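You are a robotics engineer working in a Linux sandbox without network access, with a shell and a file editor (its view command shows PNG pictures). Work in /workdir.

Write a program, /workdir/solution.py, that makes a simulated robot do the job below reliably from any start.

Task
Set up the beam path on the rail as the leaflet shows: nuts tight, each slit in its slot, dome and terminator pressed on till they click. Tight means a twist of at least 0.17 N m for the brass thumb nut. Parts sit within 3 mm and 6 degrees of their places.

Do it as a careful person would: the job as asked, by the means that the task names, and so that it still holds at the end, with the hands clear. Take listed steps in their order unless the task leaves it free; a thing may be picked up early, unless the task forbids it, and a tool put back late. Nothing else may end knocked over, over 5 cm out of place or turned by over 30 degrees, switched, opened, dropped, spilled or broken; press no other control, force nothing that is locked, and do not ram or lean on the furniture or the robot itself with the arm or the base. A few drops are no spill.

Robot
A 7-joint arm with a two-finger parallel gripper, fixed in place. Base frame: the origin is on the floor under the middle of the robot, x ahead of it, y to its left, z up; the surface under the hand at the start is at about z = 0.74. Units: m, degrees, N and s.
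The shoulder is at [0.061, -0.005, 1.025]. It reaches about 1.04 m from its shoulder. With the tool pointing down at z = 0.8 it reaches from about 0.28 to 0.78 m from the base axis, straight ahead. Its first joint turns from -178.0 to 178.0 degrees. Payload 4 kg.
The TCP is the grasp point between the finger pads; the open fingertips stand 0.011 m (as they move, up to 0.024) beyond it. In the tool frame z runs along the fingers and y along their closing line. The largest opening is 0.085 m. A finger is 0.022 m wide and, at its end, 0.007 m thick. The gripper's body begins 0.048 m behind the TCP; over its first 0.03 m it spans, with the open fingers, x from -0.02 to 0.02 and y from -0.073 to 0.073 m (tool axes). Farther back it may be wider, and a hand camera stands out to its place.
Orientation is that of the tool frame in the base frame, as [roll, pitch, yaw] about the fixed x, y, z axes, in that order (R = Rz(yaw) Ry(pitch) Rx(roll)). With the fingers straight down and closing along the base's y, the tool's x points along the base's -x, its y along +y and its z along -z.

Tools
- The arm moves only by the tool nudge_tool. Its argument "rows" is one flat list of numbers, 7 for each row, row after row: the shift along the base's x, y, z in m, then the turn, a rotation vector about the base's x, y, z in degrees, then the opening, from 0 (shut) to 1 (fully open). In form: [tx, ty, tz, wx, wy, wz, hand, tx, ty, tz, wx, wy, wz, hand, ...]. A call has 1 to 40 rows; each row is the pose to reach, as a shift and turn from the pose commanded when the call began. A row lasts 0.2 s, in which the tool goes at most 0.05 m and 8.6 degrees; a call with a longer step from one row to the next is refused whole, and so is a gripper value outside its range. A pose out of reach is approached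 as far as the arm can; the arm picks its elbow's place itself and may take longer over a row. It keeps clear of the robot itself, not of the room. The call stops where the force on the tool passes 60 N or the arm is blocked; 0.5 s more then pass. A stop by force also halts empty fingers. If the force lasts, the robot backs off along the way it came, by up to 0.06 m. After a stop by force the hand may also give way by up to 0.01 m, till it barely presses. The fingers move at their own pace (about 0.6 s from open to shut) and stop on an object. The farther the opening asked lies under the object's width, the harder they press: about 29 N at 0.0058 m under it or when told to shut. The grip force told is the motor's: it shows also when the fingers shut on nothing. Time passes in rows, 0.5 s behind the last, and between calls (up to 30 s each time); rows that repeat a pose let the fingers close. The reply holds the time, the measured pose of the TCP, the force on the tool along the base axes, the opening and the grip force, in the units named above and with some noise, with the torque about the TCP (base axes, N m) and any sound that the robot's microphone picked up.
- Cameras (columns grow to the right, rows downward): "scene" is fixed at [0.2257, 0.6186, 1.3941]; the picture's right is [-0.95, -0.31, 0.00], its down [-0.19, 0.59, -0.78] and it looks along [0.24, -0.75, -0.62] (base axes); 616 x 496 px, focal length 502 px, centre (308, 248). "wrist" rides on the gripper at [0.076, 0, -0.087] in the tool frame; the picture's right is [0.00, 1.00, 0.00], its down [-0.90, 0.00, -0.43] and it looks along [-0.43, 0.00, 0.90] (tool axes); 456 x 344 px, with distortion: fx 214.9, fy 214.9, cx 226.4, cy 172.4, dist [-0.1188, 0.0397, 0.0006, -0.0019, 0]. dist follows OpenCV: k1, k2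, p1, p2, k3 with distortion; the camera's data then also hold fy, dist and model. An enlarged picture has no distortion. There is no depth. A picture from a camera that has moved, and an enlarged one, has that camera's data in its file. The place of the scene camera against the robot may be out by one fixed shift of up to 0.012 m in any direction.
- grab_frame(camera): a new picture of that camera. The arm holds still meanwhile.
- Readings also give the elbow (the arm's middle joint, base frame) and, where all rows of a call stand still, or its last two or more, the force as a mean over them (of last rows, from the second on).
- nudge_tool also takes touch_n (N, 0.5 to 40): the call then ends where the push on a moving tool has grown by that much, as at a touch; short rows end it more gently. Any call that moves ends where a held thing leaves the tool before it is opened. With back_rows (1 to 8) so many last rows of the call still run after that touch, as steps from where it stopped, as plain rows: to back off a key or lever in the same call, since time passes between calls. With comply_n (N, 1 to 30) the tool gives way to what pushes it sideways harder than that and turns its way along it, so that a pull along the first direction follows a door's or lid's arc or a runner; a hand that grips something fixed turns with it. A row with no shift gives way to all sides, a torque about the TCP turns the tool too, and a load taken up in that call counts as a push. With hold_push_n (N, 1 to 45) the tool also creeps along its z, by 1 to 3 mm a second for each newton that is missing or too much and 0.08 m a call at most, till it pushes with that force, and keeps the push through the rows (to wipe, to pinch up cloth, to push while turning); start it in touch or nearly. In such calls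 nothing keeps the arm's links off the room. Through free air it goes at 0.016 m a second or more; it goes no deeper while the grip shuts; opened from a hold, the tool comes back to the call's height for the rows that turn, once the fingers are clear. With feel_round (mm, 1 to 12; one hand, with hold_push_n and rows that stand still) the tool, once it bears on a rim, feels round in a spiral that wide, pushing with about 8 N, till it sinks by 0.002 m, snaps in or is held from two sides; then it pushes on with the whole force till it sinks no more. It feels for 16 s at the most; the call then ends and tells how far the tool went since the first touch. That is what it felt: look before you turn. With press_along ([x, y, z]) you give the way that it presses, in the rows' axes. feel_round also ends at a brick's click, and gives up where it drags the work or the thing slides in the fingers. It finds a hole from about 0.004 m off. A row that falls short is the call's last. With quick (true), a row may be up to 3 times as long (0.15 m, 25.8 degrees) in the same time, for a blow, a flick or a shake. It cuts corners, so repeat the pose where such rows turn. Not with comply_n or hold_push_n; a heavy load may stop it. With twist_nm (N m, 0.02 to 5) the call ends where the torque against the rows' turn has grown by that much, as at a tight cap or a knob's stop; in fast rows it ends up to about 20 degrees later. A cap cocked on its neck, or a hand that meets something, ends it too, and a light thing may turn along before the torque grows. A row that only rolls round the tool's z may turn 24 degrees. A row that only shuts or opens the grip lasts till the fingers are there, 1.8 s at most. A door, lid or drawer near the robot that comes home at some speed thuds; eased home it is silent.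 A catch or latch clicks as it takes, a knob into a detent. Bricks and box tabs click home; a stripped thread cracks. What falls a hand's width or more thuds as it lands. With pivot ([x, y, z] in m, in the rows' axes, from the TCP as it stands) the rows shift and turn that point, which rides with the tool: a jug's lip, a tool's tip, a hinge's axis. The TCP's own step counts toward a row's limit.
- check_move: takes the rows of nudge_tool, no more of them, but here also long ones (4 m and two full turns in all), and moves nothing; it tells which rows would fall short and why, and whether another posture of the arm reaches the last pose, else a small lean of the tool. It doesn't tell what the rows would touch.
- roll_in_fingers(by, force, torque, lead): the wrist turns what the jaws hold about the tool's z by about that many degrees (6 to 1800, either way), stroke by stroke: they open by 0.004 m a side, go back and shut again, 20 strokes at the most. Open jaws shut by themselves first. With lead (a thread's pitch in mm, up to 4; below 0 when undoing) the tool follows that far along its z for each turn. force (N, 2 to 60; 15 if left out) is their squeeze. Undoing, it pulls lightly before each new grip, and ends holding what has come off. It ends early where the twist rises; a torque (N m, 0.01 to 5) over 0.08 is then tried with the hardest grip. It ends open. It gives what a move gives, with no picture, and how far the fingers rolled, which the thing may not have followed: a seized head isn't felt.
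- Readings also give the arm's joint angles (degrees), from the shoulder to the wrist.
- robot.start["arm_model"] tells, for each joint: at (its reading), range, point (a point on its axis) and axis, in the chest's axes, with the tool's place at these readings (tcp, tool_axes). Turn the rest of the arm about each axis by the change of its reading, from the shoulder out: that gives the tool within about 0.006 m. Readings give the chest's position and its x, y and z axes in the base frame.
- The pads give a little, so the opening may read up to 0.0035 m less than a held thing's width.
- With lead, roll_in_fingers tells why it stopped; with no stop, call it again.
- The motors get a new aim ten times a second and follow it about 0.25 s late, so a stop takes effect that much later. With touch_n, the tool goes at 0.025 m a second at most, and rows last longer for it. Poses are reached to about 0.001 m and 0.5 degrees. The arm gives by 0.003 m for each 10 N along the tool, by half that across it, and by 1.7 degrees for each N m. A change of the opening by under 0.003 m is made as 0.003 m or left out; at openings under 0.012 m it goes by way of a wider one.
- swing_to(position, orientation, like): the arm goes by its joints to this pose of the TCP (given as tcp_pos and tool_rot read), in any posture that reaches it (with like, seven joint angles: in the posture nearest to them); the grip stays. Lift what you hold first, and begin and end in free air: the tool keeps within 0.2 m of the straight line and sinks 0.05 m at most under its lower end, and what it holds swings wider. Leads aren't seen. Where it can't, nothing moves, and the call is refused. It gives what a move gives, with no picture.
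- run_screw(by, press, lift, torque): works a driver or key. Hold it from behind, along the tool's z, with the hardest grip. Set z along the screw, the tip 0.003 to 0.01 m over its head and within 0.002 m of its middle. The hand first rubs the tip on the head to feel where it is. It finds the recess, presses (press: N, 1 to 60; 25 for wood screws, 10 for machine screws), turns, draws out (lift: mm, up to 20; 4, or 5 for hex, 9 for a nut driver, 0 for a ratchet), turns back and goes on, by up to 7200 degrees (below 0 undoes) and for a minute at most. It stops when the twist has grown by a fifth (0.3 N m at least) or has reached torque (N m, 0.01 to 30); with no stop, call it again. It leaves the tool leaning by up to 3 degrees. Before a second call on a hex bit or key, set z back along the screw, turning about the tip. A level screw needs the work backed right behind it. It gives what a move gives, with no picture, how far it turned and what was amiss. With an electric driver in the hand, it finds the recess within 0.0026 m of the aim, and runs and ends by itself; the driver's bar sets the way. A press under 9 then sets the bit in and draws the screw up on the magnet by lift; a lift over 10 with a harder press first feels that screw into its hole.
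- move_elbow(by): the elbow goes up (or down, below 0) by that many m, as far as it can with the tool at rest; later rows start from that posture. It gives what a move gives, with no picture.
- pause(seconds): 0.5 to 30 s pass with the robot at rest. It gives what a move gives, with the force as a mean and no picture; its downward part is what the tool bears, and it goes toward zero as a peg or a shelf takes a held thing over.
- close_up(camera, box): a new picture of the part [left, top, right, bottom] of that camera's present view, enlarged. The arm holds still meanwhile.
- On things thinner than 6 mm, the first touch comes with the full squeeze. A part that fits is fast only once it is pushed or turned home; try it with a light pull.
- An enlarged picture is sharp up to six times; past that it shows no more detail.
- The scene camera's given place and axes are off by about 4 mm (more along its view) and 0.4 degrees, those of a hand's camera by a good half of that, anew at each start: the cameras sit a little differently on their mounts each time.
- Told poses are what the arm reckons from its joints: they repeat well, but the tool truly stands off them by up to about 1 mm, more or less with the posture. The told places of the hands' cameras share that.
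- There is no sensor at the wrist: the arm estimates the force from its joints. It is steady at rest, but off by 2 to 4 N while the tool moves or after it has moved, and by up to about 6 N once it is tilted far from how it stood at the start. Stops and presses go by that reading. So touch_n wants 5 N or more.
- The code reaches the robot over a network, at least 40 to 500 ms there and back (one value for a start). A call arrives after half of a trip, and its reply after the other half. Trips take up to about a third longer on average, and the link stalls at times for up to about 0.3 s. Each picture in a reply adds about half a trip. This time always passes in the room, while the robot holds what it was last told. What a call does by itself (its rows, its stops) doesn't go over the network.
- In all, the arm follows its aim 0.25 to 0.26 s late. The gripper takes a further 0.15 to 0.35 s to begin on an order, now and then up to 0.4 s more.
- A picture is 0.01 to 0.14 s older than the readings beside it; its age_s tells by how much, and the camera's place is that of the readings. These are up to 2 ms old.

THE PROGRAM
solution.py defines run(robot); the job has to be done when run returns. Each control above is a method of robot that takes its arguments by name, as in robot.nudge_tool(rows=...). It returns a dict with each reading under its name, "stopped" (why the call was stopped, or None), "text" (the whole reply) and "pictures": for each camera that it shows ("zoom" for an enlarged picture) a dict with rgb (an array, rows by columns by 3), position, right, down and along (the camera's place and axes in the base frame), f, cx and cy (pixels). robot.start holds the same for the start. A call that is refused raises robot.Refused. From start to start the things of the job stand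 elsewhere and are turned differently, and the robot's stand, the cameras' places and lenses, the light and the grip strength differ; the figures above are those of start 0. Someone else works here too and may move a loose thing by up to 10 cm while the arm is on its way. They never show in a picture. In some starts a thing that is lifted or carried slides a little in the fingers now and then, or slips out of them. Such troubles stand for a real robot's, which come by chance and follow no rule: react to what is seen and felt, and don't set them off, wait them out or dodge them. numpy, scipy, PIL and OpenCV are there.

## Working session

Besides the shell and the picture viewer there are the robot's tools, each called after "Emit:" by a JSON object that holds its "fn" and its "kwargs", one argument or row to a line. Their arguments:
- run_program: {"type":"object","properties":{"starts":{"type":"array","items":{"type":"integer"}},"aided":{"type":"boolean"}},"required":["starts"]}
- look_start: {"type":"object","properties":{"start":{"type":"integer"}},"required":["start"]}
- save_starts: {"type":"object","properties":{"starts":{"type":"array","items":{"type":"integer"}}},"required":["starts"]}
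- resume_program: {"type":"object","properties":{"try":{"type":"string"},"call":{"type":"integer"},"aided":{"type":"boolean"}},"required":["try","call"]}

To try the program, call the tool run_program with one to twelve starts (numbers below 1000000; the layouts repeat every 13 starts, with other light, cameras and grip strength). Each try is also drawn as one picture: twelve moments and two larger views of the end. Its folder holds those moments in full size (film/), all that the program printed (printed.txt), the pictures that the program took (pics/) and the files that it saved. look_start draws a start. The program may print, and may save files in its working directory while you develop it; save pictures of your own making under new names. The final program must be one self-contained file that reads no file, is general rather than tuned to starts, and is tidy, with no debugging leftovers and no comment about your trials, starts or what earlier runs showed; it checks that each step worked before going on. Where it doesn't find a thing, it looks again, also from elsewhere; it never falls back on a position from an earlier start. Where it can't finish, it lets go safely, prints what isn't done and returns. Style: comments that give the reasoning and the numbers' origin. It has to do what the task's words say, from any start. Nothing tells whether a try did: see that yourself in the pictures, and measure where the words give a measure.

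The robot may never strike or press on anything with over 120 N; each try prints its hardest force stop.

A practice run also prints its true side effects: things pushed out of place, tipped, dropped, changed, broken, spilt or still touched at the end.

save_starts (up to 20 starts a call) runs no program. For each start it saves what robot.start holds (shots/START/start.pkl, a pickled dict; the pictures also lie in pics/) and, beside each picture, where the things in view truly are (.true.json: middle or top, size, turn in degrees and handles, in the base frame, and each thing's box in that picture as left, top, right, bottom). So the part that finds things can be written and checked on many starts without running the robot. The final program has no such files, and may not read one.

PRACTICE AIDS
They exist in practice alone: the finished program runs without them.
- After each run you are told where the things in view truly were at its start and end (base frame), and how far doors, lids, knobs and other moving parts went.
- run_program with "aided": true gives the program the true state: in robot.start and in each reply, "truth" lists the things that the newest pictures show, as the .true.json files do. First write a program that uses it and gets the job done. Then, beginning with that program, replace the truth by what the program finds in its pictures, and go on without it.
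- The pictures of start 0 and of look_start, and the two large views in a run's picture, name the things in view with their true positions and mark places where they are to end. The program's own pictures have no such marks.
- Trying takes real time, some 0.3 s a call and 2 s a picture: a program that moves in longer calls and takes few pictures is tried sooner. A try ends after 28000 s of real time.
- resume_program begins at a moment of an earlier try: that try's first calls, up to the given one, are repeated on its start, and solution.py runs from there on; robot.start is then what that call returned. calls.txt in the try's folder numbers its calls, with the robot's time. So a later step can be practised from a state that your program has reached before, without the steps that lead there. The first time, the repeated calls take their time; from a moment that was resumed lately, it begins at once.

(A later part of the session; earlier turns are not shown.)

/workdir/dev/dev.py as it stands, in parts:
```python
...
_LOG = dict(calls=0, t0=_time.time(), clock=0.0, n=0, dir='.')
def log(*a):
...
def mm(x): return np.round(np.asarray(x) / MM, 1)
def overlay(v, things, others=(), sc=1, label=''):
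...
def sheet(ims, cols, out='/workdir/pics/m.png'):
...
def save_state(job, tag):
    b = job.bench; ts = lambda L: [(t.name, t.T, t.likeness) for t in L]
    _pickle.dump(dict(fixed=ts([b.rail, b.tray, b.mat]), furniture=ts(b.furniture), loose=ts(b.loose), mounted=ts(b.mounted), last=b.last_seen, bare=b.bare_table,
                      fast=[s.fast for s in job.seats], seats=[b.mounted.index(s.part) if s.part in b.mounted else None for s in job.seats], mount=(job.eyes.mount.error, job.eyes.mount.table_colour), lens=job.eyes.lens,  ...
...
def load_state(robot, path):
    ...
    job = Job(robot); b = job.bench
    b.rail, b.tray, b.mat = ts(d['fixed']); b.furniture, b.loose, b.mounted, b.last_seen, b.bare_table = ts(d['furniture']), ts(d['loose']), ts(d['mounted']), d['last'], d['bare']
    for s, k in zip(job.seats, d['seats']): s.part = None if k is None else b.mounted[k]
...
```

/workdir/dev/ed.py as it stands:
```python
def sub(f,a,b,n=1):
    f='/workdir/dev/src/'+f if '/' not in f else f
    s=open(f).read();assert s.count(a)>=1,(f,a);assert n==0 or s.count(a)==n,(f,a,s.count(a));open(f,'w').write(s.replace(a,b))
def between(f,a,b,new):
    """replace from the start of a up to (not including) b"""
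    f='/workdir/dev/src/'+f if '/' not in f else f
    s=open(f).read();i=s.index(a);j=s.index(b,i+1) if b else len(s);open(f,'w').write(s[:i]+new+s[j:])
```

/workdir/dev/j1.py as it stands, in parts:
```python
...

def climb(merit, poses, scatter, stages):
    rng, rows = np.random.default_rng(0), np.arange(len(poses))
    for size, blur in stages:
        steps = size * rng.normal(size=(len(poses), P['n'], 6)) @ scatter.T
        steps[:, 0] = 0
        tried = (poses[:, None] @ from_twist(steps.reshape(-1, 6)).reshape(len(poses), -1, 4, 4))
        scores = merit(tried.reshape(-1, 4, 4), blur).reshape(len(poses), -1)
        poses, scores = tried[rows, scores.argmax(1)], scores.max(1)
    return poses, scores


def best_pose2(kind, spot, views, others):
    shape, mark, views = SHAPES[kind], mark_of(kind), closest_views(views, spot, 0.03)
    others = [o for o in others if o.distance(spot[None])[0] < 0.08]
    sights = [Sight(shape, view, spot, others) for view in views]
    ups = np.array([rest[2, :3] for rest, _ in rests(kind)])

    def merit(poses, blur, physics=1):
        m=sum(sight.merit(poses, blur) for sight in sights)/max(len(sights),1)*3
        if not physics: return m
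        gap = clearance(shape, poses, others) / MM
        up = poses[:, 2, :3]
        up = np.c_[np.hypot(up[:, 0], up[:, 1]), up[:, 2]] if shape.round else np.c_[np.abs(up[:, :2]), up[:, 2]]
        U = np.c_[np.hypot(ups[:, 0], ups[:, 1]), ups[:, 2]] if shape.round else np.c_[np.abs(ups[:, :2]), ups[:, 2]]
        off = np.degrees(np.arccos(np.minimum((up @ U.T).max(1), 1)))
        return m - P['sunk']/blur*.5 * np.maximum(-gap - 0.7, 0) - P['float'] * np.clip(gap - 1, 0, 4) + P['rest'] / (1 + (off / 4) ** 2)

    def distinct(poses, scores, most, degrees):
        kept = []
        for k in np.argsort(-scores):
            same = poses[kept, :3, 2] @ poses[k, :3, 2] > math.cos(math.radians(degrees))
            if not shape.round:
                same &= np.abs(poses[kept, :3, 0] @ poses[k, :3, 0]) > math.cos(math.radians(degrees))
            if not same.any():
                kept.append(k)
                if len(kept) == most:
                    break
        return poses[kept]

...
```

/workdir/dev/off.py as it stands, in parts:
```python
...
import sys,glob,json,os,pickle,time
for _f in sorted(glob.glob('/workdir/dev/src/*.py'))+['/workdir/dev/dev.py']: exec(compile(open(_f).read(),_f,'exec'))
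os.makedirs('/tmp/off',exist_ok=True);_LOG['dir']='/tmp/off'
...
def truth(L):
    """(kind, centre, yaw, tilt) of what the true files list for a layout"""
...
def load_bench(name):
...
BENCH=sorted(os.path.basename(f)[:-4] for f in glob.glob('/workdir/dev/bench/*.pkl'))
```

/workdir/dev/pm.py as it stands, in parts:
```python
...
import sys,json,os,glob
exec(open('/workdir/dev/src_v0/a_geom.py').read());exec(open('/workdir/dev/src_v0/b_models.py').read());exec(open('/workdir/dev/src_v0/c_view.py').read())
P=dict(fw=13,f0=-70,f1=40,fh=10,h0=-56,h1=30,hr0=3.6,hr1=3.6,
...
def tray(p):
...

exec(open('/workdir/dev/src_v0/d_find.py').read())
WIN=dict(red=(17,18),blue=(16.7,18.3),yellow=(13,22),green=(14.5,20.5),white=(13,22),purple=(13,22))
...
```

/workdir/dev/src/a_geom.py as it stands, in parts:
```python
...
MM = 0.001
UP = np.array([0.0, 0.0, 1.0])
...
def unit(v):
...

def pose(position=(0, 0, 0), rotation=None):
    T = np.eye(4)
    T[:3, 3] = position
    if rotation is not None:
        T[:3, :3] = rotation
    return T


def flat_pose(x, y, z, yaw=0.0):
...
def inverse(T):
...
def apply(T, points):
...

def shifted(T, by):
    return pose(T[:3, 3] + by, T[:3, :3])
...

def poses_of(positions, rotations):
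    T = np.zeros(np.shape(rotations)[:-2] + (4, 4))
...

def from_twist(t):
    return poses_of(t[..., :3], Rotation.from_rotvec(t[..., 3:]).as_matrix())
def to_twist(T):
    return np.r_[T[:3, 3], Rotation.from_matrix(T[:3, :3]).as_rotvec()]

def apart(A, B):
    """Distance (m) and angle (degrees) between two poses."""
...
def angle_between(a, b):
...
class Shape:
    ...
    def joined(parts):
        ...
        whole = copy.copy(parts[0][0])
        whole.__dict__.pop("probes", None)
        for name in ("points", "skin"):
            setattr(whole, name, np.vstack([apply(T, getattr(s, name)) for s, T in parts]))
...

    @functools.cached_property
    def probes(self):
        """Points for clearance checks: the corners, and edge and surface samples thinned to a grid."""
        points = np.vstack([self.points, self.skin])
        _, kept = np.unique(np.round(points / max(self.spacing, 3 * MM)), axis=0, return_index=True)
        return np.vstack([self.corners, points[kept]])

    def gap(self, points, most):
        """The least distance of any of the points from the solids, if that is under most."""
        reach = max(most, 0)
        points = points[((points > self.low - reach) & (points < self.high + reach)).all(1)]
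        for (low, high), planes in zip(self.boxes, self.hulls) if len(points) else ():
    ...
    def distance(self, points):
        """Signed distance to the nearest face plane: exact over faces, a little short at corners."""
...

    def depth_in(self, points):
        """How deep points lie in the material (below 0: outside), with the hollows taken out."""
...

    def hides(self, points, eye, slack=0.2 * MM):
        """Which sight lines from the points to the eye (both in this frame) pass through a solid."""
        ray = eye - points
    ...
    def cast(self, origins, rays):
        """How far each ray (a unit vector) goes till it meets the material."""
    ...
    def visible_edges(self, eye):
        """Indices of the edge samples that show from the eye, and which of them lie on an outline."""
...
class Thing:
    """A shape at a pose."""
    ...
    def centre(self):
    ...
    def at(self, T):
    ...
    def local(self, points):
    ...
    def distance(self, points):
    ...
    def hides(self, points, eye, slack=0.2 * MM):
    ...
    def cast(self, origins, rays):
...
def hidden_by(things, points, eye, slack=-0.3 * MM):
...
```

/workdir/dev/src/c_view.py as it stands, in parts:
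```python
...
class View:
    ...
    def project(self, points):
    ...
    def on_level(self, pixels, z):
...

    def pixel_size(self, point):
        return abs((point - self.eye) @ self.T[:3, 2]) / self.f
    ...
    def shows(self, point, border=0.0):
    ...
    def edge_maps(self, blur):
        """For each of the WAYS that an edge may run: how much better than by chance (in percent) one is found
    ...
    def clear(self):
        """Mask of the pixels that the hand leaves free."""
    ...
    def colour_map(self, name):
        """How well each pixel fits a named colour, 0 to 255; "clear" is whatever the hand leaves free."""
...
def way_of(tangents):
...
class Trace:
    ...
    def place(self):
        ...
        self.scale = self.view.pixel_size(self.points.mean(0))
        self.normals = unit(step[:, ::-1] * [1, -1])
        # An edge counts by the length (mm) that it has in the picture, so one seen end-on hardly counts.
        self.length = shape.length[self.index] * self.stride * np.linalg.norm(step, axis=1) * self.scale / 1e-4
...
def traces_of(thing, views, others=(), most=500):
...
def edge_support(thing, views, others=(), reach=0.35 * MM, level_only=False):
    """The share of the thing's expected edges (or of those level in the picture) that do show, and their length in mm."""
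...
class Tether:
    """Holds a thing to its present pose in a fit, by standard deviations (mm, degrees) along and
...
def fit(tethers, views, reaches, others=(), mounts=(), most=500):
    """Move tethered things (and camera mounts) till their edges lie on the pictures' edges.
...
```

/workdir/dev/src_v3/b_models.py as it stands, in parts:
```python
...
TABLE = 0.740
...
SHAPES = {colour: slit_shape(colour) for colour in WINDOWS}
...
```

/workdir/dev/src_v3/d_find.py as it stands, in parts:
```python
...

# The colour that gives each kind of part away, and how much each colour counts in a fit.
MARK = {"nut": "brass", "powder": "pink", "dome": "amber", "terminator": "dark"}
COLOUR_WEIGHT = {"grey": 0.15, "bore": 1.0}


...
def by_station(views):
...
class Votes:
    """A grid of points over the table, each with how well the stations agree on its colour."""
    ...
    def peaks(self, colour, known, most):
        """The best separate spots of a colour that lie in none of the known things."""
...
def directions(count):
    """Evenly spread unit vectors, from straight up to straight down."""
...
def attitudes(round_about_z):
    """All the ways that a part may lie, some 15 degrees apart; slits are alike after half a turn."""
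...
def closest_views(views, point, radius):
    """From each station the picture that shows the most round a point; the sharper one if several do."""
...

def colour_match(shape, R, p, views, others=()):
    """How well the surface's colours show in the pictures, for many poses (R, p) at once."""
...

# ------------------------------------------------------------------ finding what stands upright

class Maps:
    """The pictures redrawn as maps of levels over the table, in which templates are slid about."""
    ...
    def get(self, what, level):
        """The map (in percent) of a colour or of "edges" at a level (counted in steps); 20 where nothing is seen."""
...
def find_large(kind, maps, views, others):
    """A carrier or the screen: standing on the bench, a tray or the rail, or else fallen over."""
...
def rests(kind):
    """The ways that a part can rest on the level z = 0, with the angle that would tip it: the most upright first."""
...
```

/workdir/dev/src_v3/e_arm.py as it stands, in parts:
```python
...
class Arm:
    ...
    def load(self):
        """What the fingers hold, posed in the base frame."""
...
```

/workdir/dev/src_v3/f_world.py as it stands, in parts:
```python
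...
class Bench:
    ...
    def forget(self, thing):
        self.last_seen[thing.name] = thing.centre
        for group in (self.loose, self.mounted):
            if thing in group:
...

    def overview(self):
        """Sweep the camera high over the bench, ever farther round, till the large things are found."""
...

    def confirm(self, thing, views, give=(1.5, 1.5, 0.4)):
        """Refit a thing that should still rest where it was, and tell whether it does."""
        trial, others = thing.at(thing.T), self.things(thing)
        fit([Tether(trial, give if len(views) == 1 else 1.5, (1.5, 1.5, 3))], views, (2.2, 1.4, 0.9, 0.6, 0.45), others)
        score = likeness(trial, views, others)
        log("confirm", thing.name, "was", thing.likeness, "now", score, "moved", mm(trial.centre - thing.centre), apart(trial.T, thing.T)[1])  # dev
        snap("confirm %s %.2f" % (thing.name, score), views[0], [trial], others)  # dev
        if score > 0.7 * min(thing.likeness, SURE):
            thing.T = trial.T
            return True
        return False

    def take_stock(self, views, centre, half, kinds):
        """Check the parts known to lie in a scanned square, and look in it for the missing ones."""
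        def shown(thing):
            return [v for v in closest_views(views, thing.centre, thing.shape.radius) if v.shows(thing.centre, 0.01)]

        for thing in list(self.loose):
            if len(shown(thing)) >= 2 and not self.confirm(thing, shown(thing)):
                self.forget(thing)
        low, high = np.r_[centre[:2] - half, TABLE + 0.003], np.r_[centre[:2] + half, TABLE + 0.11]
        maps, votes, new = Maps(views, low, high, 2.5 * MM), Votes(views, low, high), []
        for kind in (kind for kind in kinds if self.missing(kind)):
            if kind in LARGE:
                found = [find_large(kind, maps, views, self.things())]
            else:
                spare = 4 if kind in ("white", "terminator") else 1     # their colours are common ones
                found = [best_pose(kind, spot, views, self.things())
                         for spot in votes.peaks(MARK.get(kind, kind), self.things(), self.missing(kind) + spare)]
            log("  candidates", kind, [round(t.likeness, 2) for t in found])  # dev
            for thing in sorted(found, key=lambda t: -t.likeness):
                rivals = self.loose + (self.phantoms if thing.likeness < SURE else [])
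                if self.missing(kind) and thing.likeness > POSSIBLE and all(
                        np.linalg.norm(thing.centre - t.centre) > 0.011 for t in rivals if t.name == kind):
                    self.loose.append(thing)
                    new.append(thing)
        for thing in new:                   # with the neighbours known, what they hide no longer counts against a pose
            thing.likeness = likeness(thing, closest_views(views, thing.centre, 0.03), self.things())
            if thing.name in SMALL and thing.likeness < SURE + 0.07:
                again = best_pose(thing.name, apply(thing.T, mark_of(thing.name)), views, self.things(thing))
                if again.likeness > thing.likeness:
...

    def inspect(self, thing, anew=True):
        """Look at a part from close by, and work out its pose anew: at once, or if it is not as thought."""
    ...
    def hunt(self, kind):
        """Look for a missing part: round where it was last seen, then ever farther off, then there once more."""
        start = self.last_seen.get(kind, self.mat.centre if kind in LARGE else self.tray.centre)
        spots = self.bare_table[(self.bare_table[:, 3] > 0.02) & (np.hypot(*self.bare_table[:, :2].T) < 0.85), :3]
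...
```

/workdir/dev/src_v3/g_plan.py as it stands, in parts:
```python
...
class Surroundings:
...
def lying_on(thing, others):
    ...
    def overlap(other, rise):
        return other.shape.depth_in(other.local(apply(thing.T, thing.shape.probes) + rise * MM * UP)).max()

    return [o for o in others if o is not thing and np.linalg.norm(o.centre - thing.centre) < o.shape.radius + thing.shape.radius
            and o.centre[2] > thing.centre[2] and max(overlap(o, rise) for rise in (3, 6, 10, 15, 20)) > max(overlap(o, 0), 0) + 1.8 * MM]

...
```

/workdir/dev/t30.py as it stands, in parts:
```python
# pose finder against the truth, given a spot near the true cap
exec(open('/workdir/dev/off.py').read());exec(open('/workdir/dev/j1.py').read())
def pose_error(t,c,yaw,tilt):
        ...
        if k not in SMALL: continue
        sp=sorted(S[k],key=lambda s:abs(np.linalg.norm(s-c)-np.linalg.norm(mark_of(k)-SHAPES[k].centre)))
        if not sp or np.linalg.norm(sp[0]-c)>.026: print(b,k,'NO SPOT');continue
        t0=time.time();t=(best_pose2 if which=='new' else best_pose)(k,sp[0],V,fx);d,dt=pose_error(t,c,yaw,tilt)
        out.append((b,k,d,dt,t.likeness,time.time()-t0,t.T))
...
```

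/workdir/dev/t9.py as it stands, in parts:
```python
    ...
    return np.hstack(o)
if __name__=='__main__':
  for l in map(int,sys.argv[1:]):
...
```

```bash
cd /workdir && sed -i 's/sp=sorted(S\[k\],key=lambda s:abs(np.linalg.norm(s-c)-np.linalg.norm(mark_of(k)-SHAPES\[k\].centre)))/sp=[s for s in S[k] if np.linalg.norm(s-c)<.024]/' dev/t30.py && export OMP_NUM_THREADS=1 OPENBLAS_NUM_THREADS=1; for w in new old; do (python3 dev/t30.py $w 0 > /tmp/o0.txt 2>&1 & python3 dev/t30.py $w 1 > /tmp/o1.txt 2>&1; wait); cat /tmp/o0.txt /tmp/o1.txt; done
```

```text
L12_006_start12 red d 35.9 dtilt 7 (tilt 85) like 0.09 [-41. -43. -44. -76.]
new 120 bad 1 time 0.5172452290852865 median d 0.9571482980051722
L04_017_start43 green d 4.4 dtilt 12 (tilt 90) like 0.28 [ 17. -17. -19. -78.]
L04_017_start43 powder d 5.3 dtilt 2 (tilt 0) like 0.32 [91. 58. 33. 24.]
new 110 bad 2 time 0.5336878256364302 median d 0.7704152352285574
L00_005_start0 yellow d 5.4 dtilt 14 (tilt 0) like 0.30 0
L00_017_start39 blue d 31.0 dtilt 143 (tilt 0) like 0.26 0
L01_016_start27 blue d 7.7 dtilt 28 (tilt 0) like 0.34 0
L01_016_start27 orange d 8.8 dtilt 32 (tilt 0) like 0.33 0
L02_016_start28 orange d 8.1 dtilt 30 (tilt 0) like 0.28 0
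L02_016_start28 red d 7.7 dtilt 18 (tilt 0) like 0.33 0
L03_006_start3 yellow d 3.5 dtilt 7 (tilt 0) like 0.54 0
L03_006_start3 blue d 25.9 dtilt 117 (tilt 0) like 0.26 0
L03_017_start42 red d 28.0 dtilt 121 (tilt 0) like 0.43 0
L03_017_start42 white d 20.8 dtilt 18 (tilt 69) like 0.27 0
L04_016_start30 red d 28.8 dtilt 111 (tilt 0) like 0.22 0
L04_016_start30 blue d 5.3 dtilt 12 (tilt 0) like 0.35 0
L04_016_start30 powder d 3.4 dtilt 2 (tilt 0) like 0.56 0
L05_006_start5 red d 3.6 dtilt 10 (tilt 0) like 0.32 0
L05_006_start5 blue d 25.0 dtilt 109 (tilt 0) like 0.25 0
L06_017_start45 red d 28.8 dtilt 118 (tilt 0) like 0.29 0
L06_017_start45 blue d 27.4 dtilt 117 (tilt 0) like 0.28 0
L06_017_start45 green d 4.3 dtilt 10 (tilt 0) like 0.51 0
L06_017_start45 white d 2.7 dtilt 7 (tilt 0) like 0.49 0
L06_017_start45 orange d 11.2 dtilt 33 (tilt 0) like 0.23 0
L06_017_start45 nut d 2.6 dtilt 37 (tilt 0) like 0.32 0
L08_006_start8 blue d 3.1 dtilt 6 (tilt 0) like 0.51 0
L10_006_start10 red d 27.7 dtilt 118 (tilt 0) like 0.25 0
L10_006_start10 blue d 28.7 dtilt 130 (tilt 0) like 0.27 0
L12_006_start12 blue d 3.1 dtilt 9 (tilt 0) like 0.36 0
old 120 bad 25 time 0.5596643487612406 median d 1.1846317995775353
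L00_010_start0 red d 3.1 dtilt 0 (tilt 90) like 0.36 0
L00_010_start0 blue d 29.8 dtilt 143 (tilt 0) like 0.34 0
L01_005_start1 blue d 5.8 dtilt 18 (tilt 0) like 0.35 0
L02_006_start2 orange d 31.8 dtilt 138 (tilt 0) like 0.38 0
L02_006_start2 red d 27.4 dtilt 119 (tilt 0) like 0.26 0
L02_006_start2 blue d 29.0 dtilt 131 (tilt 0) like 0.22 0
L02_006_start2 white d 5.3 dtilt 15 (tilt 0) like 0.27 0
L02_017_start41 orange d 27.0 dtilt 101 (tilt 0) like 0.21 0
L02_017_start41 red d 27.2 dtilt 120 (tilt 0) like 0.30 0
L02_017_start41 green d 4.7 dtilt 14 (tilt 0) like 0.44 0
L03_016_start29 red d 26.4 dtilt 120 (tilt 0) like 0.40 0
L03_016_start29 green d 3.2 dtilt 12 (tilt 0) like 0.37 0
L04_006_start4 blue d 29.5 dtilt 140 (tilt 0) like 0.30 0
L04_017_start43 red d 28.4 dtilt 132 (tilt 0) like 0.34 0
L04_017_start43 blue d 4.1 dtilt 12 (tilt 0) like 0.38 0
L06_006_start6 red d 17.5 dtilt 68 (tilt 0) like 0.24 0
L06_006_start6 blue d 32.2 dtilt 178 (tilt 0) like 0.29 0
L07_005_start7 orange d 5.3 dtilt 2 (tilt 90) like 0.36 0
L07_005_start7 red d 3.6 dtilt 10 (tilt 0) like 0.41 0
L07_005_start7 blue d 15.6 dtilt 60 (tilt 0) like 0.25 0
L07_005_start7 orange d 18.1 dtilt 60 (tilt 0) like 0.33 0
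L09_006_start9 red d 33.6 dtilt 139 (tilt 15) like 0.32 0
L11_006_start11 orange d 8.4 dtilt 33 (tilt 0) like 0.28 0
L11_006_start11 red d 28.1 dtilt 124 (tilt 0) like 0.25 0
L11_006_start11 blue d 31.0 dtilt 149 (tilt 0) like 0.19 0
L11_006_start11 green d 6.9 dtilt 18 (tilt 0) like 0.28 0
L11_006_start11 purple d 2.6 dtilt 7 (tilt 0) like 0.41 0
L11_006_start11 orange d 9.3 dtilt 33 (tilt 0) like 0.26 0
old 110 bad 28 time 0.592104307087985 median d 1.031707283284209
```

```bash
cd /workdir && cat > dev/t31.py <<'EOF'
exec(open('/workdir/dev/off.py').read());exec(open('/workdir/dev/j1.py').read())
R=pickle.load(open('/tmp/off/res_new0.pkl','rb'))+pickle.load(open('/tmp/off/res_new1.pkl','rb'))
ims=[]
def crop(v,t,others,c,label,half=.045):
    im=overlay(v,[t],others,2);q=(v.project(c)*2).astype(int);h=int(half/v.pixel_size(c)*2)
    im=cv2.copyMakeBorder(im,h,h,h,h,0);q=np.clip(q,0,v.size*2);im=cv2.resize(im[q[1]:q[1]+2*h,q[0]:q[0]+2*h],(300,300),interpolation=cv2.INTER_AREA)
    cv2.putText(im,label,(3,12),0,.4,(0,255,255),1);return im
for b,k,d,dt,l,_,T in R:
    if d>2.2 or dt>5:
        L,V,_,fx=load_bench(b);t=Thing(k,SHAPES[k],T);print(b,k,mm(t.centre-min((x[1] for x in truth(L) if x[0]==k),key=lambda c:np.linalg.norm(c-t.centre))))
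        vs=closest_views(V,t.centre,.03)
        ims+=[crop(v,t,fx[:3],t.centre,f'{b} {k} {l:.2f}') for v in vs]+[np.zeros((9,9,3),np.uint8)]*(3-len(vs))
sheet(ims,3)
for k in SMALL:
    print(k,np.round(np.percentile([r[4] for r in R if r[1]==k] or [0],[0,10,50,90]),2))
EOF
python3 dev/t31.py
```

```text
L12_006_start12 red [ 29.8 -17.1  10.3]
L04_017_start43 green [-1.2  0.1  4.2]
L04_017_start43 powder [-0.7  4.1 -3.2]
red [0.09 0.52 0.58 0.65]
blue [0.52 0.54 0.6  0.67]
green [0.28 0.53 0.61 0.66]
purple [0.5  0.55 0.63 0.67]
orange [0.43 0.6  0.7  0.75]
powder [0.32 0.58 0.7  0.74]
dome [0. 0. 0. 0.]
yellow [0.5  0.55 0.6  0.67]
nut [0.57 0.58 0.68 0.73]
terminator [0. 0. 0. 0.]
white [0.49 0.52 0.61 0.7 ]
```

View /workdir/pics/m.png

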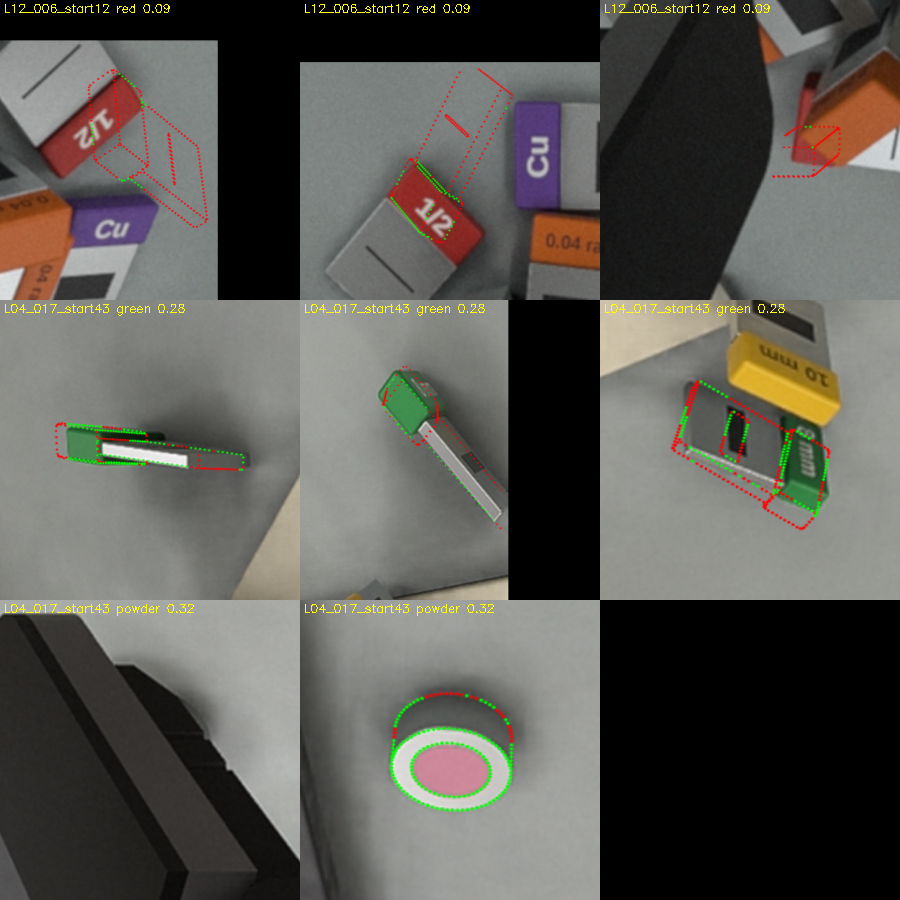

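```bash
cd /workdir && cat > /tmp/e2.py <<'EOF'
exec(open('/workdir/dev/ed.py').read())
# ---- geometry
sub('a_geom.py','''    return np.r_[T[:3, 3], Rotation.from_matrix(T[:3, :3]).as_rotvec()]''','''    return np.concatenate([T[..., :3, 3], Rotation.from_matrix(T[..., :3, :3]).as_rotvec()], -1)''')
sub('a_geom.py','''def pose(position=(0, 0, 0), rotation=None):
    T = np.eye(4)
    T[:3, 3] = position
    if rotation is not None:
        T[:3, :3] = rotation
    return T
''','''def pose(position=(0, 0, 0), rotation=np.eye(3)):
    T = np.zeros(np.shape(rotation)[:-2] + (4, 4))
    T[..., :3, :3], T[..., :3, 3], T[..., 3, 3] = rotation, position, 1
    return T
''')
between('a_geom.py','def poses_of','def from_twist','')
sub('a_geom.py','poses_of(','pose(')
sub('a_geom.py','''def shifted(T, by):''','''def apply_each(poses, points):
    return points @ poses[:, :3, :3].transpose(0, 2, 1) + poses[:, None, :3, 3]


def shifted(T, by):''')
between('a_geom.py','    def depth_in(','    def hides(self, points, eye, slack=0.2 * MM):\n        """Which','''    def gaps(self, points, most):
        """The distance (up to most) of each point from the material, with the hollows taken out; below 0 inside it."""
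        gaps = np.full(len(points), float(most))
        for (low, high), planes in zip(self.boxes, self.hulls):
            near = np.flatnonzero(((points > low - most) & (points < high + most)).all(1))
            gaps[near] = np.minimum(gaps[near], (planes[:, :3] @ points[near].T + planes[:, 3:]).max(0))
        inside = np.flatnonzero(gaps < 0)
        for planes in self.hollows:
            gaps[inside] = np.maximum(gaps[inside], -(planes[:, :3] @ points[inside].T + planes[:, 3:]).max(0))
        return gaps

''')
sub('a_geom.py','''    def gap(self, points, most):''','''    @functools.cached_property
    def feelers(self):
        """A few well-spread points for quick checks of many poses; corners count double."""
        points, chosen = np.vstack([self.corners, self.skin]), []
        away = np.linalg.norm(points - self.centre, axis=1)
        for _ in range(48):
            chosen.append(points[np.argmax(away * (1 + (np.arange(len(points)) < len(self.corners))))])
            away = np.minimum(away, np.linalg.norm(points - chosen[-1], axis=1))
        return np.array(chosen)

    def gap(self, points, most):''')
sub('a_geom.py','''        whole.__dict__.pop("probes", None)
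''','''        for name in ("probes", "feelers"):
            whole.__dict__.pop(name, None)
''')
sub('g_plan.py','''return other.shape.depth_in(other.local(apply(thing.T, thing.shape.probes) + rise * MM * UP)).max()''','''return -other.shape.gaps(other.local(apply(thing.T, thing.shape.probes) + rise * MM * UP), 0).min()''')
sub('g_plan.py','''> max(overlap(o, 0), 0) + 1.8 * MM]''','''> overlap(o, 0) + 1.8 * MM]''')
# ---- view
sub('c_view.py','''    def pixel_size(self, point):''','''    def cells(self, pixels):
        """Rows and columns for looking pixel positions up in a map."""
        cells = np.clip(pixels + 0.5, 0, self.size - 1).astype(int)
        return cells[..., 1], cells[..., 0]

    def pixel_size(self, point):''')
sub('c_view.py','''        self.normals = unit(step[:, ::-1] * [1, -1])
''','''        self.normals, self.ways = unit(step[:, ::-1] * [1, -1]), way_of(step)
''')
open('/workdir/dev/src/c_view.py','a').write('''

def climb(merit, poses, scatter, stages):
    """Improve each pose by a random walk. A stage is the size of its steps, and the blur (mm) that they are judged with."""
    rng, rows = np.random.default_rng(0), np.arange(len(poses))
    for size, blur in stages:
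        steps = size * rng.normal(size=(len(poses), 24, 6)) @ scatter.T
        steps[:, 0] = 0
        tried = poses[:, None] @ from_twist(steps.reshape(-1, 6)).reshape(len(poses), -1, 4, 4)
        scores = merit(tried.reshape(-1, 4, 4), blur).reshape(len(poses), -1)
        poses, scores = tried[rows, scores.argmax(1)], scores.max(1)
    return poses, scores


def refit(tether, views, others=(), most=500, blur=1.2):
    """Move a thing to where most of its edges show, within some three times its tether's give.

    fit() follows the nearest edges, and these parts have many parallel ones a millimetre or two apart.
    So many poses are compared first, with a small handicap for straying, and fit() only does the last bit.
    """
    thing, traces = tether.thing, traces_of(tether.thing, views, others, 250)
    for trace in traces:
        trace.place()

    def merit(poses, blur):
        found = sum(t.view.edge_maps(blur * MM / t.scale)[(t.ways, *t.view.cells(t.view.project(
            apply_each(poses, thing.shape.points[t.index]))))] @ t.length for t in traces) / sum(t.length.sum() for t in traces)
        away = to_twist(inverse(tether.prior) @ poses)
        return found - 2.5 * np.log1p(np.sum(away @ tether.stiffness * away, 1) / 2)

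    if traces:
        poses = tether.prior @ from_twist(np.random.default_rng(0).normal(size=(800, 6)) * np.linspace(0, 2, 800)[:, None] @ tether.scatter.T)
        poses = poses[np.r_[0, np.argsort(-merit(poses, blur))[:7]]]
        stages = [(0.5, blur), (0.35, blur)] + [(size, max(blur / 2, 0.5)) for size in (0.35, 0.25, 0.2)] + [(0.15, 0.4), (0.1, 0.4)]
        poses, scores = climb(merit, poses, tether.scatter, stages)
        thing.T = poses[scores.argmax()]
        fit([tether], views, (0.7, 0.45), others, most=most)
''')
# ---- find
between('d_find.py','def colour_match','# ------------------------------------------------------------------ finding what stands','''def colour_match(thing, views, others):
    """How well the colours of a thing's surface show in the pictures."""
    shape, got, asked = thing.shape, 0.0, 1e-6
    for colour in set(shape.skin_colours):
        index = np.flatnonzero(shape.skin_colours == colour)
        stride = 1 + len(index) // 80
        points, normals = apply(thing.T, shape.skin[index[::stride]]), shape.skin_normals[index[::stride]] @ thing.T[:3, :3].T
        for view in views:
            pixels = view.project(points)
            weight = np.maximum(np.sum(normals * unit(view.eye - points), 1), 0) * stride * (0.15 if colour == "grey" else 1)
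            weight *= view.clear[view.cells(pixels)] & view.inside(pixels, 0) & ~hidden_by(others, points, view.eye, 0.5 * MM)
            got, asked = got + weight @ view.colour_map(colour)[view.cells(pixels)] / 255, asked + weight.sum()
    return got / asked


def clearance(shape, poses, others):
    """How far (m) each pose stays off the table and other things; below 0, how deep it lies in them."""
    points = apply_each(poses, shape.feelers).reshape(-1, 3)
    gaps = [points[:, 2] - TABLE] + [other.shape.gaps(other.local(points), 5 * MM) for other in others]
    return np.min(gaps, 0).reshape(len(poses), -1).min(1)


def neighbours_of(thing, others):
    return [o for o in others if o is not thing and o.distance(thing.centre[None])[0] < thing.shape.radius + 0.06]


def likeness(thing, views, others):
    """0 to 1: how well edges and colours together bear a pose out."""
    others = neighbours_of(thing, others)
    support, length = edge_support(thing, views, others, 0.45 * MM)
    sunk = min(clearance(thing.shape, thing.T[None], others)[0], 0)
    return float(support * colour_match(thing, views, others) * length / (length + 30) * np.exp(-(sunk / 0.005) ** 2))


def drawn(weights, count):
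    """Indices of so many samples, drawn evenly by their weights, and the weight that each stands for."""
    total = np.cumsum(weights)
    return np.searchsorted(total, (np.arange(count) + 0.5) / count * total[-1]), total[-1] / count


ASPECTS = directions(300)


@functools.cache
def aspects(shape):
    """What shows from each of the ASPECTS: edge samples and their length (mm), surface samples and their area."""
    rows = []
    for way in ASPECTS:
        eye = shape.centre + 0.25 * way
        edges, _ = shape.visible_edges(eye)
        points, across = shape.points[edges] / MM, np.cross(shape.tangents[edges], way)
        length, across = shape.length[edges] * np.linalg.norm(across, axis=1) + 1e-6, unit(across)
        # Edges that fall together in the picture share the credit for the one line that shows there.
        aside, along = (points @ axes.T - np.sum(points * axes, 1) for axes in (across, np.cross(across, way)))
        crowd = np.sum(np.exp(-aside ** 2 / 1.5) * np.maximum(1 - np.abs(along) / length, 0) * (across @ across.T) ** 8, 1)
        some, length = drawn(length / crowd, 72)
        rows.append((edges[some], length, *drawn(np.maximum(shape.skin_normals @ way, 0) * shape.skin_areas * ~shape.hides(shape.skin, eye), 48)))
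    return [np.array(column) for column in zip(*rows)]


class Sight:
    """One view's say on many poses of a shape round a spot, with the known things in the way."""

    def __init__(self, shape, view, spot, others):
        self.shape, self.view, self.scale = shape, view, view.pixel_size(spot)
        colours, self.colour_of = np.unique(shape.skin_colours, return_inverse=True)
        self.colour_maps, self.plain = np.array([view.colour_map(colour) for colour in colours]), shape.skin_colours == "grey"
        self.depth, step = np.full(view.clear.shape, 9.0, np.float32), math.ceil(MM / self.scale)
        low, high = (np.clip(view.project(spot) + side * 1.8 * shape.radius / self.scale, 0, view.size).astype(int) for side in (-1, 1))
        pixels = np.stack(np.meshgrid(*(np.arange(a, b, step) + (step - 1) / 2 for a, b in zip(low, high))), -1)
        rays, part = view.rays(pixels.reshape(-1, 2)), self.depth[low[1]:high[1], low[0]:high[0]]
        for other in others:
            depth = (other.cast(view.eye, rays) * (rays @ view.T[:3, 2]) + 2 * MM).reshape(pixels.shape[:2])
            np.minimum(part, depth.repeat(step, 0).repeat(step, 1)[:part.shape[0], :part.shape[1]], out=part)
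        self.depth *= cv2.erode(np.uint8(view.clear), np.ones((5, 5), np.uint8), borderValue=0)

    def _looked_up(self, points):
        cells = self.view.cells(points[..., :2] / points[..., 2:] * self.view.f + self.view.c)
        return cells, points[..., 2] < self.depth[cells]

    def merit(self, poses, blur):
        """The mm of edge that show, less a toll on all that should; 3 mm² of the right colour count as one more."""
        shape, poses = self.shape, inverse(self.view.T) @ poses
        nearest = np.argmin((apply_each(poses, shape.centre[None]) @ poses[:, :3, :3])[:, 0] @ ASPECTS.T, 1)
        edges, length, skin, area = (column[nearest] for column in aspects(shape))
        points, tangents = apply_each(poses, shape.points[edges]), shape.tangents[edges] @ poses[:, :3, :3].transpose(0, 2, 1)
        cells, shown = self._looked_up(points)
        ways = way_of(tangents[..., :2] - points[..., :2] * tangents[..., 2:] / points[..., 2:])
        merit = length * np.sum(shown * (self.view.edge_maps(blur * MM / self.scale)[(ways, *cells)] / 100 - 0.15), 1)
        cells, shown = self._looked_up(apply_each(poses, shape.skin[skin]))
        fits = self.colour_maps[(self.colour_of[skin], *cells)] / 255
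        fits = np.where(self.plain[skin], (fits - 1) / 2, fits - 0.5)       # grey is everywhere, so it earns nothing
        return merit + 0.3 * area * np.sum(shown * fits, 1)


def mark_of(kind):
    """The middle of a part's telling colour."""
    return SHAPES[kind].skin[SHAPES[kind].skin_colours == MARK.get(kind, kind)].mean(0)


def distinct(poses, scores, shape, most, degrees):
    """The best of the poses that differ by some degrees."""
    kept, least = [], math.cos(math.radians(degrees))
    for k in np.argsort(-scores):
        same = poses[kept, :3, 2] @ poses[k, :3, 2] > least
        if not (same & (shape.round or np.abs(poses[kept, :3, 0] @ poses[k, :3, 0]) > least)).any():
            kept.append(k)
            if len(kept) == most:
                break
    return poses[kept]


def best_pose(kind, spot, views, others, guesses=()):
    """The part whose telling colour lies at a spot, in its likeliest pose."""
    shape, mark, views = SHAPES[kind], mark_of(kind), closest_views(views, spot, 0.03)
    others = [o for o in others if o.distance(spot[None])[0] < 0.08]
    sights = [Sight(shape, view, spot, others) for view in views]
    resting = np.array([flat_pose(0, 0, TABLE, yaw) @ rest for rest, _ in rests(kind) for yaw in range(0, 360, 10)])

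    def upward(poses):
        """Which way is up in the part, folded by its symmetry."""
        x, y, z = poses[:, 2, :3].T
        return np.c_[np.hypot(x, y), z] if shape.round else np.c_[np.abs(x), np.abs(y), z]

    def merit(poses, blur):
        """Beside what the pictures say: a part neither sinks into things nor floats, and mostly lies on one of its faces."""
        gap = clearance(shape, poses, others) / MM
        tipped = np.degrees(np.arccos(np.minimum((upward(poses) @ upward(resting[::36]).T).max(1), 1)))
        return (sum(sight.merit(poses, blur) for sight in sights) * 3 / max(len(sights), 1)
                - 12 / blur * np.maximum(-gap - 0.7, 0) - 6 * np.clip(gap - 1, 0, 4) + 15 / (1 + (tipped / 4) ** 2))

    # The spot's height is its least certain side, so resting poses are also tried on the table, behind it from each view.
    R = np.concatenate([attitudes(shape.round), resting[:, :3, :3]])
    poses, marks = [pose(spot - R @ mark, R), np.reshape(guesses, (-1, 4, 4))], apply_each(resting, mark[None])[:, 0]
    for view in views:
        poses.append(pose(view.on_level(view.project(spot), marks[:, 2:]) - marks, np.tile(np.eye(3), (len(marks), 1, 1))) @ resting)
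    poses = np.concatenate(poses)
    stages = (1, 1.6), (1, 1.6), (0.7, 1.6), (0.7, 0.8), (0.5, 0.8), (0.5, 0.8), (0.35, 0.8), (0.3, 0.5), (0.2, 0.5)
    scatter = Tether(Thing(kind, shape, np.eye(4)), 1.5, 6, pose(mark)).scatter
    poses, scores = climb(merit, distinct(poses, merit(poses, 2.5), shape, 20, 20), scatter, stages)
    found = [Thing(kind, shape, T) for T in distinct(poses, scores, shape, 4, 10)]
    for thing in found:
        fit([Tether(thing, 1, 4)], views, (0.8, 0.5), others, most=200)
    thing = found[merit(np.array([thing.T for thing in found]), 0.5).argmax()]
    fit([Tether(thing, 1, 4)], views, (0.6, 0.4), others)
    thing.likeness = likeness(thing, views, others)
    return thing


''')
sub('d_find.py','''# The colour that gives each kind of part away, and how much each colour counts in a fit.''','''# The colour that gives each kind of part away; the slits are named after theirs.''')
sub('d_find.py','''COLOUR_WEIGHT = {"grey": 0.15, "bore": 1.0}
''','')
EOF
python3 /tmp/e2.py; sed -i "s#;exec(open('/workdir/dev/j1.py').read())#;P={}#; s/(best_pose2 if which=='new' else best_pose)/best_pose/" dev/t30.py dev/t31.py
export OMP_NUM_THREADS=1 OPENBLAS_NUM_THREADS=1; for w in new; do (python3 dev/t30.py $w 0 > /tmp/o0.txt 2>&1 & python3 dev/t30.py $w 1 > /tmp/o1.txt 2>&1; wait); cat /tmp/o0.txt /tmp/o1.txt; done; python3 dev/t31.py
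```

```text
L04_016_start30 powder d 2.4 dtilt 2 (tilt 0) like 0.57 0
L12_006_start12 purple d 4.2 dtilt 2 (tilt 85) like 0.41 0
new 120 bad 2 time 0.5329571664333344 median d 0.9406043039325621
new 110 bad 0 time 0.5531924876299772 median d 0.770131748734388
L04_016_start30 powder [-1.1 -2.   0.8]
L12_006_start12 purple [ 0.2 -0.9  4.1]
red [0.45 0.52 0.6  0.67]
blue [0.53 0.57 0.62 0.68]
green [0.47 0.54 0.61 0.65]
purple [0.41 0.56 0.63 0.66]
orange [0.53 0.62 0.7  0.75]
powder [0.57 0.6  0.71 0.74]
dome [0. 0. 0. 0.]
yellow [0.52 0.55 0.61 0.68]
nut [0.54 0.57 0.68 0.73]
terminator [0. 0. 0. 0.]
white [0.48 0.51 0.6  0.7 ]
```

```bash
cd /workdir && cat > /tmp/e3.py <<'EOF'
exec(open('/workdir/dev/ed.py').read())
between('f_world.py','    def confirm(','    def inspect(','''    def confirm(self, thing, views, give=(1.5, 1.5, 0.4)):
        """Refit a thing that should still rest where it was, and tell whether it does."""
        trial, others = thing.at(thing.T), neighbours_of(thing, self.things())
        refit(Tether(trial, give if len(views) == 1 else 1.5, (1.5, 1.5, 3)), views, others)
        score = likeness(trial, views, others)
        log("confirm", thing.name, "was", thing.likeness, "now", score, "moved", mm(trial.centre - thing.centre), apart(trial.T, thing.T)[1])  # dev
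        snap("confirm %s %.2f" % (thing.name, score), views[0], [trial], others)  # dev
        if score > 0.75 * min(thing.likeness, SURE):
            thing.T = trial.T
            return True
        return False

    def take_stock(self, views, centre, half, kinds):
        """Check the parts known to lie in a scanned square, and look in it for the missing ones."""
        def shown(thing):
            return [v for v in closest_views(views, thing.centre, thing.shape.radius) if v.shows(thing.centre, 0.01)]

        def candidates(kind):
            if kind in LARGE:
                return [find_large(kind, maps, views, self.things())]
            spare = 4 if kind in ("white", "terminator") else 1         # their colours are common ones
            spots = votes.peaks(MARK.get(kind, kind), self.things() + self.furniture[:1], self.missing(kind) + spare)
            return [best_pose(kind, spot, views, self.things(), self.last_poses(kind)) for spot in spots]

        def accept(found, least):
            log("  candidates", [(t.name, round(t.likeness, 2)) for t in found]) if found else None  # dev
            for thing in sorted(found, key=lambda t: -t.likeness):
                thing.likeness = likeness(thing, closest_views(views, thing.centre, 0.03), self.things())
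                rivals = self.loose + self.mounted + (self.phantoms if thing.likeness < SURE else [])
                if self.missing(thing.name) and thing.likeness > least and all(
                        np.linalg.norm(thing.centre - t.centre) > (0.011 if t.name == thing.name else 0.005) for t in rivals):
                    self.loose.append(thing)
                    new.append(thing)

        for thing in list(self.loose):
            if len(shown(thing)) >= 2 and not self.confirm(thing, shown(thing)):
                self.forget(thing)
        low, high = np.r_[centre[:2] - half, TABLE + 0.003], np.r_[centre[:2] + half, TABLE + 0.11]
        maps, votes, new = Maps(views, low, high, 2.5 * MM), Votes(views, low, high), []
        # What is sure comes first. It then masks its own colours and excuses what it hides, and the rest compete.
        for kind in filter(self.missing, kinds):
            accept(candidates(kind), SURE + 0.05)
        accept([thing for kind in filter(self.missing, kinds) for thing in candidates(kind)], POSSIBLE)
        for thing in new:
            near, others = closest_views(views, thing.centre, 0.03) or views, neighbours_of(thing, self.things())
            fit([Tether(thing, 1, 3)], near, (0.7, 0.45), others)
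            thing.likeness, corners = likeness(thing, near, others), apply(thing.T, thing.shape.corners)
            if sum(any(np.mean(v.inside(v.project(corners), 0) & v.clear[v.cells(v.project(corners))]) > 0.7 for v in group)
                   for group in by_station(views)) < 2:
                thing.likeness = min(thing.likeness, SURE - 0.05)       # what only one side shows may fit by chance
            log("found", thing.name, thing.likeness, thing.centre, "tilt", round(angle_between(thing.T[:3, 2], UP)))  # dev
            snap("found %s %.2f" % (thing.name, thing.likeness), near[0], [thing], self.things())  # dev
        return new

''')
sub('f_world.py','''        self.last_seen[thing.name] = thing.centre
''','''        self.last_seen[thing.name] = thing
''')
sub('f_world.py','''    def overview(self):''','''    def last_poses(self, kind):
        return [self.last_seen[kind].T] if kind in self.last_seen else []

    def overview(self):''')
sub('f_world.py','''        start = self.last_seen.get(kind, self.mat.centre if kind in LARGE else self.tray.centre)''','''        start = self.last_seen.get(kind, self.mat if kind in LARGE else self.tray).centre''')
sub('dev/dev.py','last=b.last_seen,','last=ts(b.last_seen.values()),')
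sub('dev/dev.py',"d['last'], d['bare']","{t.name: t for t in ts(d['last'])} if isinstance(d['last'], list) else {}, d['bare']")
EOF
cd /workdir; python3 /tmp/e3.py
cat > dev/t32.py <<'EOF'
# take_stock on the bench sets
exec(open('/workdir/dev/off.py').read())
import types
part=int(sys.argv[1]);_LOG['dir']=f'/tmp/off/p{part}';os.makedirs(_LOG['dir'],exist_ok=True);open(_LOG['dir']+'/log.txt','w')
snap=lambda *a:None
def stub(fx):
    b=Bench.__new__(Bench);b.arm=types.SimpleNamespace(held=None);b.rail,b.tray,b.mat=fx[:3];b.furniture=[];b.loose=[];b.mounted=[];b.last_seen={};b.phantoms=[];b.failed_grasps=[];return b
for name in ([n for n in BENCH if any(a in n for a in sys.argv[2:])] if sys.argv[2:] else BENCH[part::2]):
    L,V,W,fx=load_bench(name);b=stub(fx);t0=time.time();log(name)
    if not name[4:7] in('005','006'): b.furniture=fx[3:]
    if W: b.take_stock(W,b.mat.centre,.22,LARGE)
    t1=time.time();b.take_stock(V,b.tray.centre,.27,SMALL)
    msg=[]
    for k,c,yaw,tilt in truth(L):
        if k=='rail' or (k in LARGE and not W): continue
        ts=sorted((t for t in b.loose if t.name==k),key=lambda t:np.linalg.norm(t.centre-c))
        if not ts: continue
        d=np.linalg.norm(ts[0].centre-c)/MM;dt=abs(angle_between(ts[0].T[:3,2],UP)-tilt)
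        if d>2.2 or dt>5: msg.append('BAD %s d%.1f dt%.0f like %.2f'%(k,d,dt,ts[0].likeness))
    print(name,'%.0f+%.0fs'%(t1-t0,time.time()-t1),'missing',[k for k in {**(LARGE if W else {}),**SMALL} if b.missing(k)],'low',[(t.name,round(t.likeness,2)) for t in b.loose if t.likeness<SURE+.03],msg,flush=True)
    pickle.dump([(t.name,t.T,t.likeness) for t in b.loose],open(f'/tmp/off/stock_{name}.pkl','wb'))
EOF
export OMP_NUM_THREADS=1 OPENBLAS_NUM_THREADS=1; (python3 dev/t32.py 0 > /tmp/o0.txt 2>&1 & python3 dev/t32.py 1 > /tmp/o1.txt 2>&1; wait); cat /tmp/o0.txt /tmp/o1.txt | sort
```

```text
L00_005_start0 0+33s missing [] low [] []
L00_010_start0 10+34s missing [] low [('silver', 0.46), ('screen', 0.43)] ['BAD stage d2.3 dt0 like 0.61', 'BAD teal d2.3 dt1 like 0.55', 'BAD detector d2.2 dt0 like 0.46', 'BAD screen d2.4 dt1 like 0.43']
L00_017_start39 8+25s missing [] low [('screen', 0.39)] []
L01_005_start1 0+24s missing [] low [('terminator', 0.44)] []
L01_016_start27 29+27s missing [] low [('detector', 0.39)] []
L02_006_start2 0+22s missing [] low [('orange', 0.38)] []
L02_016_start28 8+25s missing ['nut'] low [('screen', 0.46)] []
L02_017_start41 8+24s missing [] low [('screen', 0.4)] []
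L03_006_start3 0+23s missing [] low [('nut', 0.29)] []
L03_016_start29 9+23s missing [] low [('screen', 0.37)] ['BAD screen d2.2 dt1 like 0.37']
L03_017_start42 8+22s missing [] low [('screen', 0.37)] []
L04_006_start4 0+21s missing [] low [('powder', 0.38)] ['BAD powder d3.0 dt1 like 0.38']
L04_016_start30 9+28s missing [] low [('silver', 0.45), ('screen', 0.37), ('powder', 0.38), ('terminator', 0.43)] ['BAD powder d2.4 dt2 like 0.38']
L04_017_start43 8+22s missing [] low [('screen', 0.36), ('powder', 0.38)] []
L05_006_start5 0+22s missing [] low [] []
L06_006_start6 0+21s missing [] low [] []
L06_017_start45 8+24s missing [] low [('stage', 0.38), ('screen', 0.3)] []
L07_005_start7 0+21s missing [] low [('dome', 0.38)] []
L08_006_start8 0+21s missing [] low [] []
L09_006_start9 0+21s missing [] low [] []
L10_006_start10 0+22s missing [] low [] []
L11_006_start11 0+22s missing [] low [] []
L12_006_start12 0+21s missing [] low [] []
```

```bash
cd /workdir && cat > dev/t33.py <<'EOF'
exec(open('/workdir/dev/off.py').read())
def crop(v,t,others,c,label,half=.045,S=300):
    im=overlay(v,[t] if t else [],others,2);q=(v.project(c)*2).astype(int);h=int(half/v.pixel_size(c)*2)
    im=cv2.copyMakeBorder(im,h,h,h,h,0);q=np.clip(q,0,v.size*2);im=cv2.resize(im[q[1]:q[1]+2*h,q[0]:q[0]+2*h],(S,S),interpolation=cv2.INTER_AREA)
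    cv2.putText(im,label,(3,12),0,.4,(0,255,255),1);return im
def stock(name):
    out=[]
    for n,T,l in pickle.load(open(f'/tmp/off/stock_{name}.pkl','rb')): out.append(Thing(n,SHAPES[n],T));out[-1].likeness=l
    return out
if __name__=='__main__':
  ims=[]
  for L in range(13):
    ns=[n for n in BENCH if n.startswith('L%02d'%L)];S=[stock(n) for n in ns]
    for k in('nut','dome','terminator'): print(L,k,[[(int(angle_between(t.T[:3,2],UP)),round(t.likeness,2)) for t in sorted(s,key=lambda t:t.centre[0]) if t.name==k] for s in S][-1])
    for n,s in zip(ns[:-1],S):
        for t in S[-1]:
            o=[u for u in s if u.name==t.name]
            if not o: continue
            u=min(o,key=lambda u:np.linalg.norm(u.centre-t.centre));d=np.linalg.norm(u.centre-t.centre)/MM;a=angle_between(u.T[:3,2],t.T[:3,2])
            if d>2.5 or a>5:
                print('   differs',n,t.name,round(d,1),round(a),round(u.likeness,2),round(t.likeness,2))
                if t.name in SMALL:
                    _,V,_,fx=load_bench(n);vs=closest_views(V,t.centre,.03);ims+=[crop(v,u if d<30 else t,fx[:3]+s,t.centre,f'{n} {t.name}',.03,220) for v in vs]+[np.zeros((9,9,3),np.uint8)]*(3-len(vs))
  sheet(ims,6)
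EOF
python3 dev/t33.py
```

```text
0 nut [(13, 0.58), (2, 0.65), (0, 0.57), (2, 0.57)]
0 dome [(0, 0.72)]
0 terminator [(1, 0.54)]
   differs L00_005_start0 orange 2.6 1 0.74 0.75
   differs L00_010_start0 detector 2.5 0 0.46 0.49
   differs L00_010_start0 screen 2.5 1 0.43 0.39
   differs L00_010_start0 red 2.7 0 0.51 0.53
   differs L00_010_start0 green 2.7 0 0.68 0.65
   differs L00_010_start0 yellow 2.6 0 0.61 0.69
   differs L00_010_start0 nut 2.5 2 0.67 0.57
1 nut [(14, 0.64), (57, 0.52), (1, 0.69), (2, 0.66)]
1 dome [(0, 0.67)]
1 terminator [(88, 0.47)]
2 nut [(1, 0.7), (11, 0.7), (1, 0.73), (1, 0.72)]
2 dome [(0, 0.78)]
2 terminator [(89, 0.66)]
   differs L02_016_start28 nut 40.9 11 0.68 0.72
3 nut [(2, 0.73), (1, 0.7), (1, 0.72), (13, 0.69)]
3 dome [(0, 0.73)]
3 terminator [(89, 0.55)]
   differs L03_006_start3 red 3.0 2 0.73 0.58
   differs L03_006_start3 blue 3.1 1 0.67 0.63
   differs L03_006_start3 orange 2.6 0 0.69 0.66
   differs L03_006_start3 powder 2.7 0 0.68 0.71
   differs L03_006_start3 nut 75.0 12 0.73 0.69
   differs L03_006_start3 white 2.5 1 0.69 0.75
   differs L03_016_start29 nut 2.6 1 0.63 0.72
   differs L03_016_start29 nut 2.6 3 0.66 0.69
4 nut [(54, 0.7), (55, 0.62), (1, 0.74), (13, 0.63)]
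4 dome [(0, 0.75)]
4 terminator [(88, 0.53)]
   differs L04_006_start4 powder 2.9 0 0.38 0.38
5 nut [(9, 0.64), (2, 0.74), (2, 0.73), (10, 0.64)]
5 dome [(0, 0.74)]
5 terminator [(90, 0.55)]
6 nut [(90, 0.56), (2, 0.54), (2, 0.52), (0, 0.55)]
6 dome [(0, 0.64)]
6 terminator [(89, 0.5)]
7 nut [(14, 0.71), (0, 0.7), (0, 0.63), (0, 0.71)]
7 dome [(0, 0.38)]
7 terminator [(89, 0.62)]
8 nut [(2, 0.71), (0, 0.67), (1, 0.72), (53, 0.66)]
8 dome [(0, 0.74)]
8 terminator [(88, 0.54)]
9 nut [(13, 0.67), (1, 0.72), (51, 0.6), (46, 0.63)]
9 dome [(90, 0.69)]
9 terminator [(89, 0.58)]
10 nut [(1, 0.68), (1, 0.75), (58, 0.6), (1, 0.72)]
10 dome [(0, 0.74)]
10 terminator [(89, 0.6)]
11 nut [(13, 0.68), (2, 0.73), (0, 0.74), (1, 0.71)]
11 dome [(0, 0.74)]
11 terminator [(88, 0.56)]
12 nut [(1, 0.62), (56, 0.57), (0, 0.66), (1, 0.68)]
12 dome [(0, 0.7)]
12 terminator [(89, 0.52)]
```

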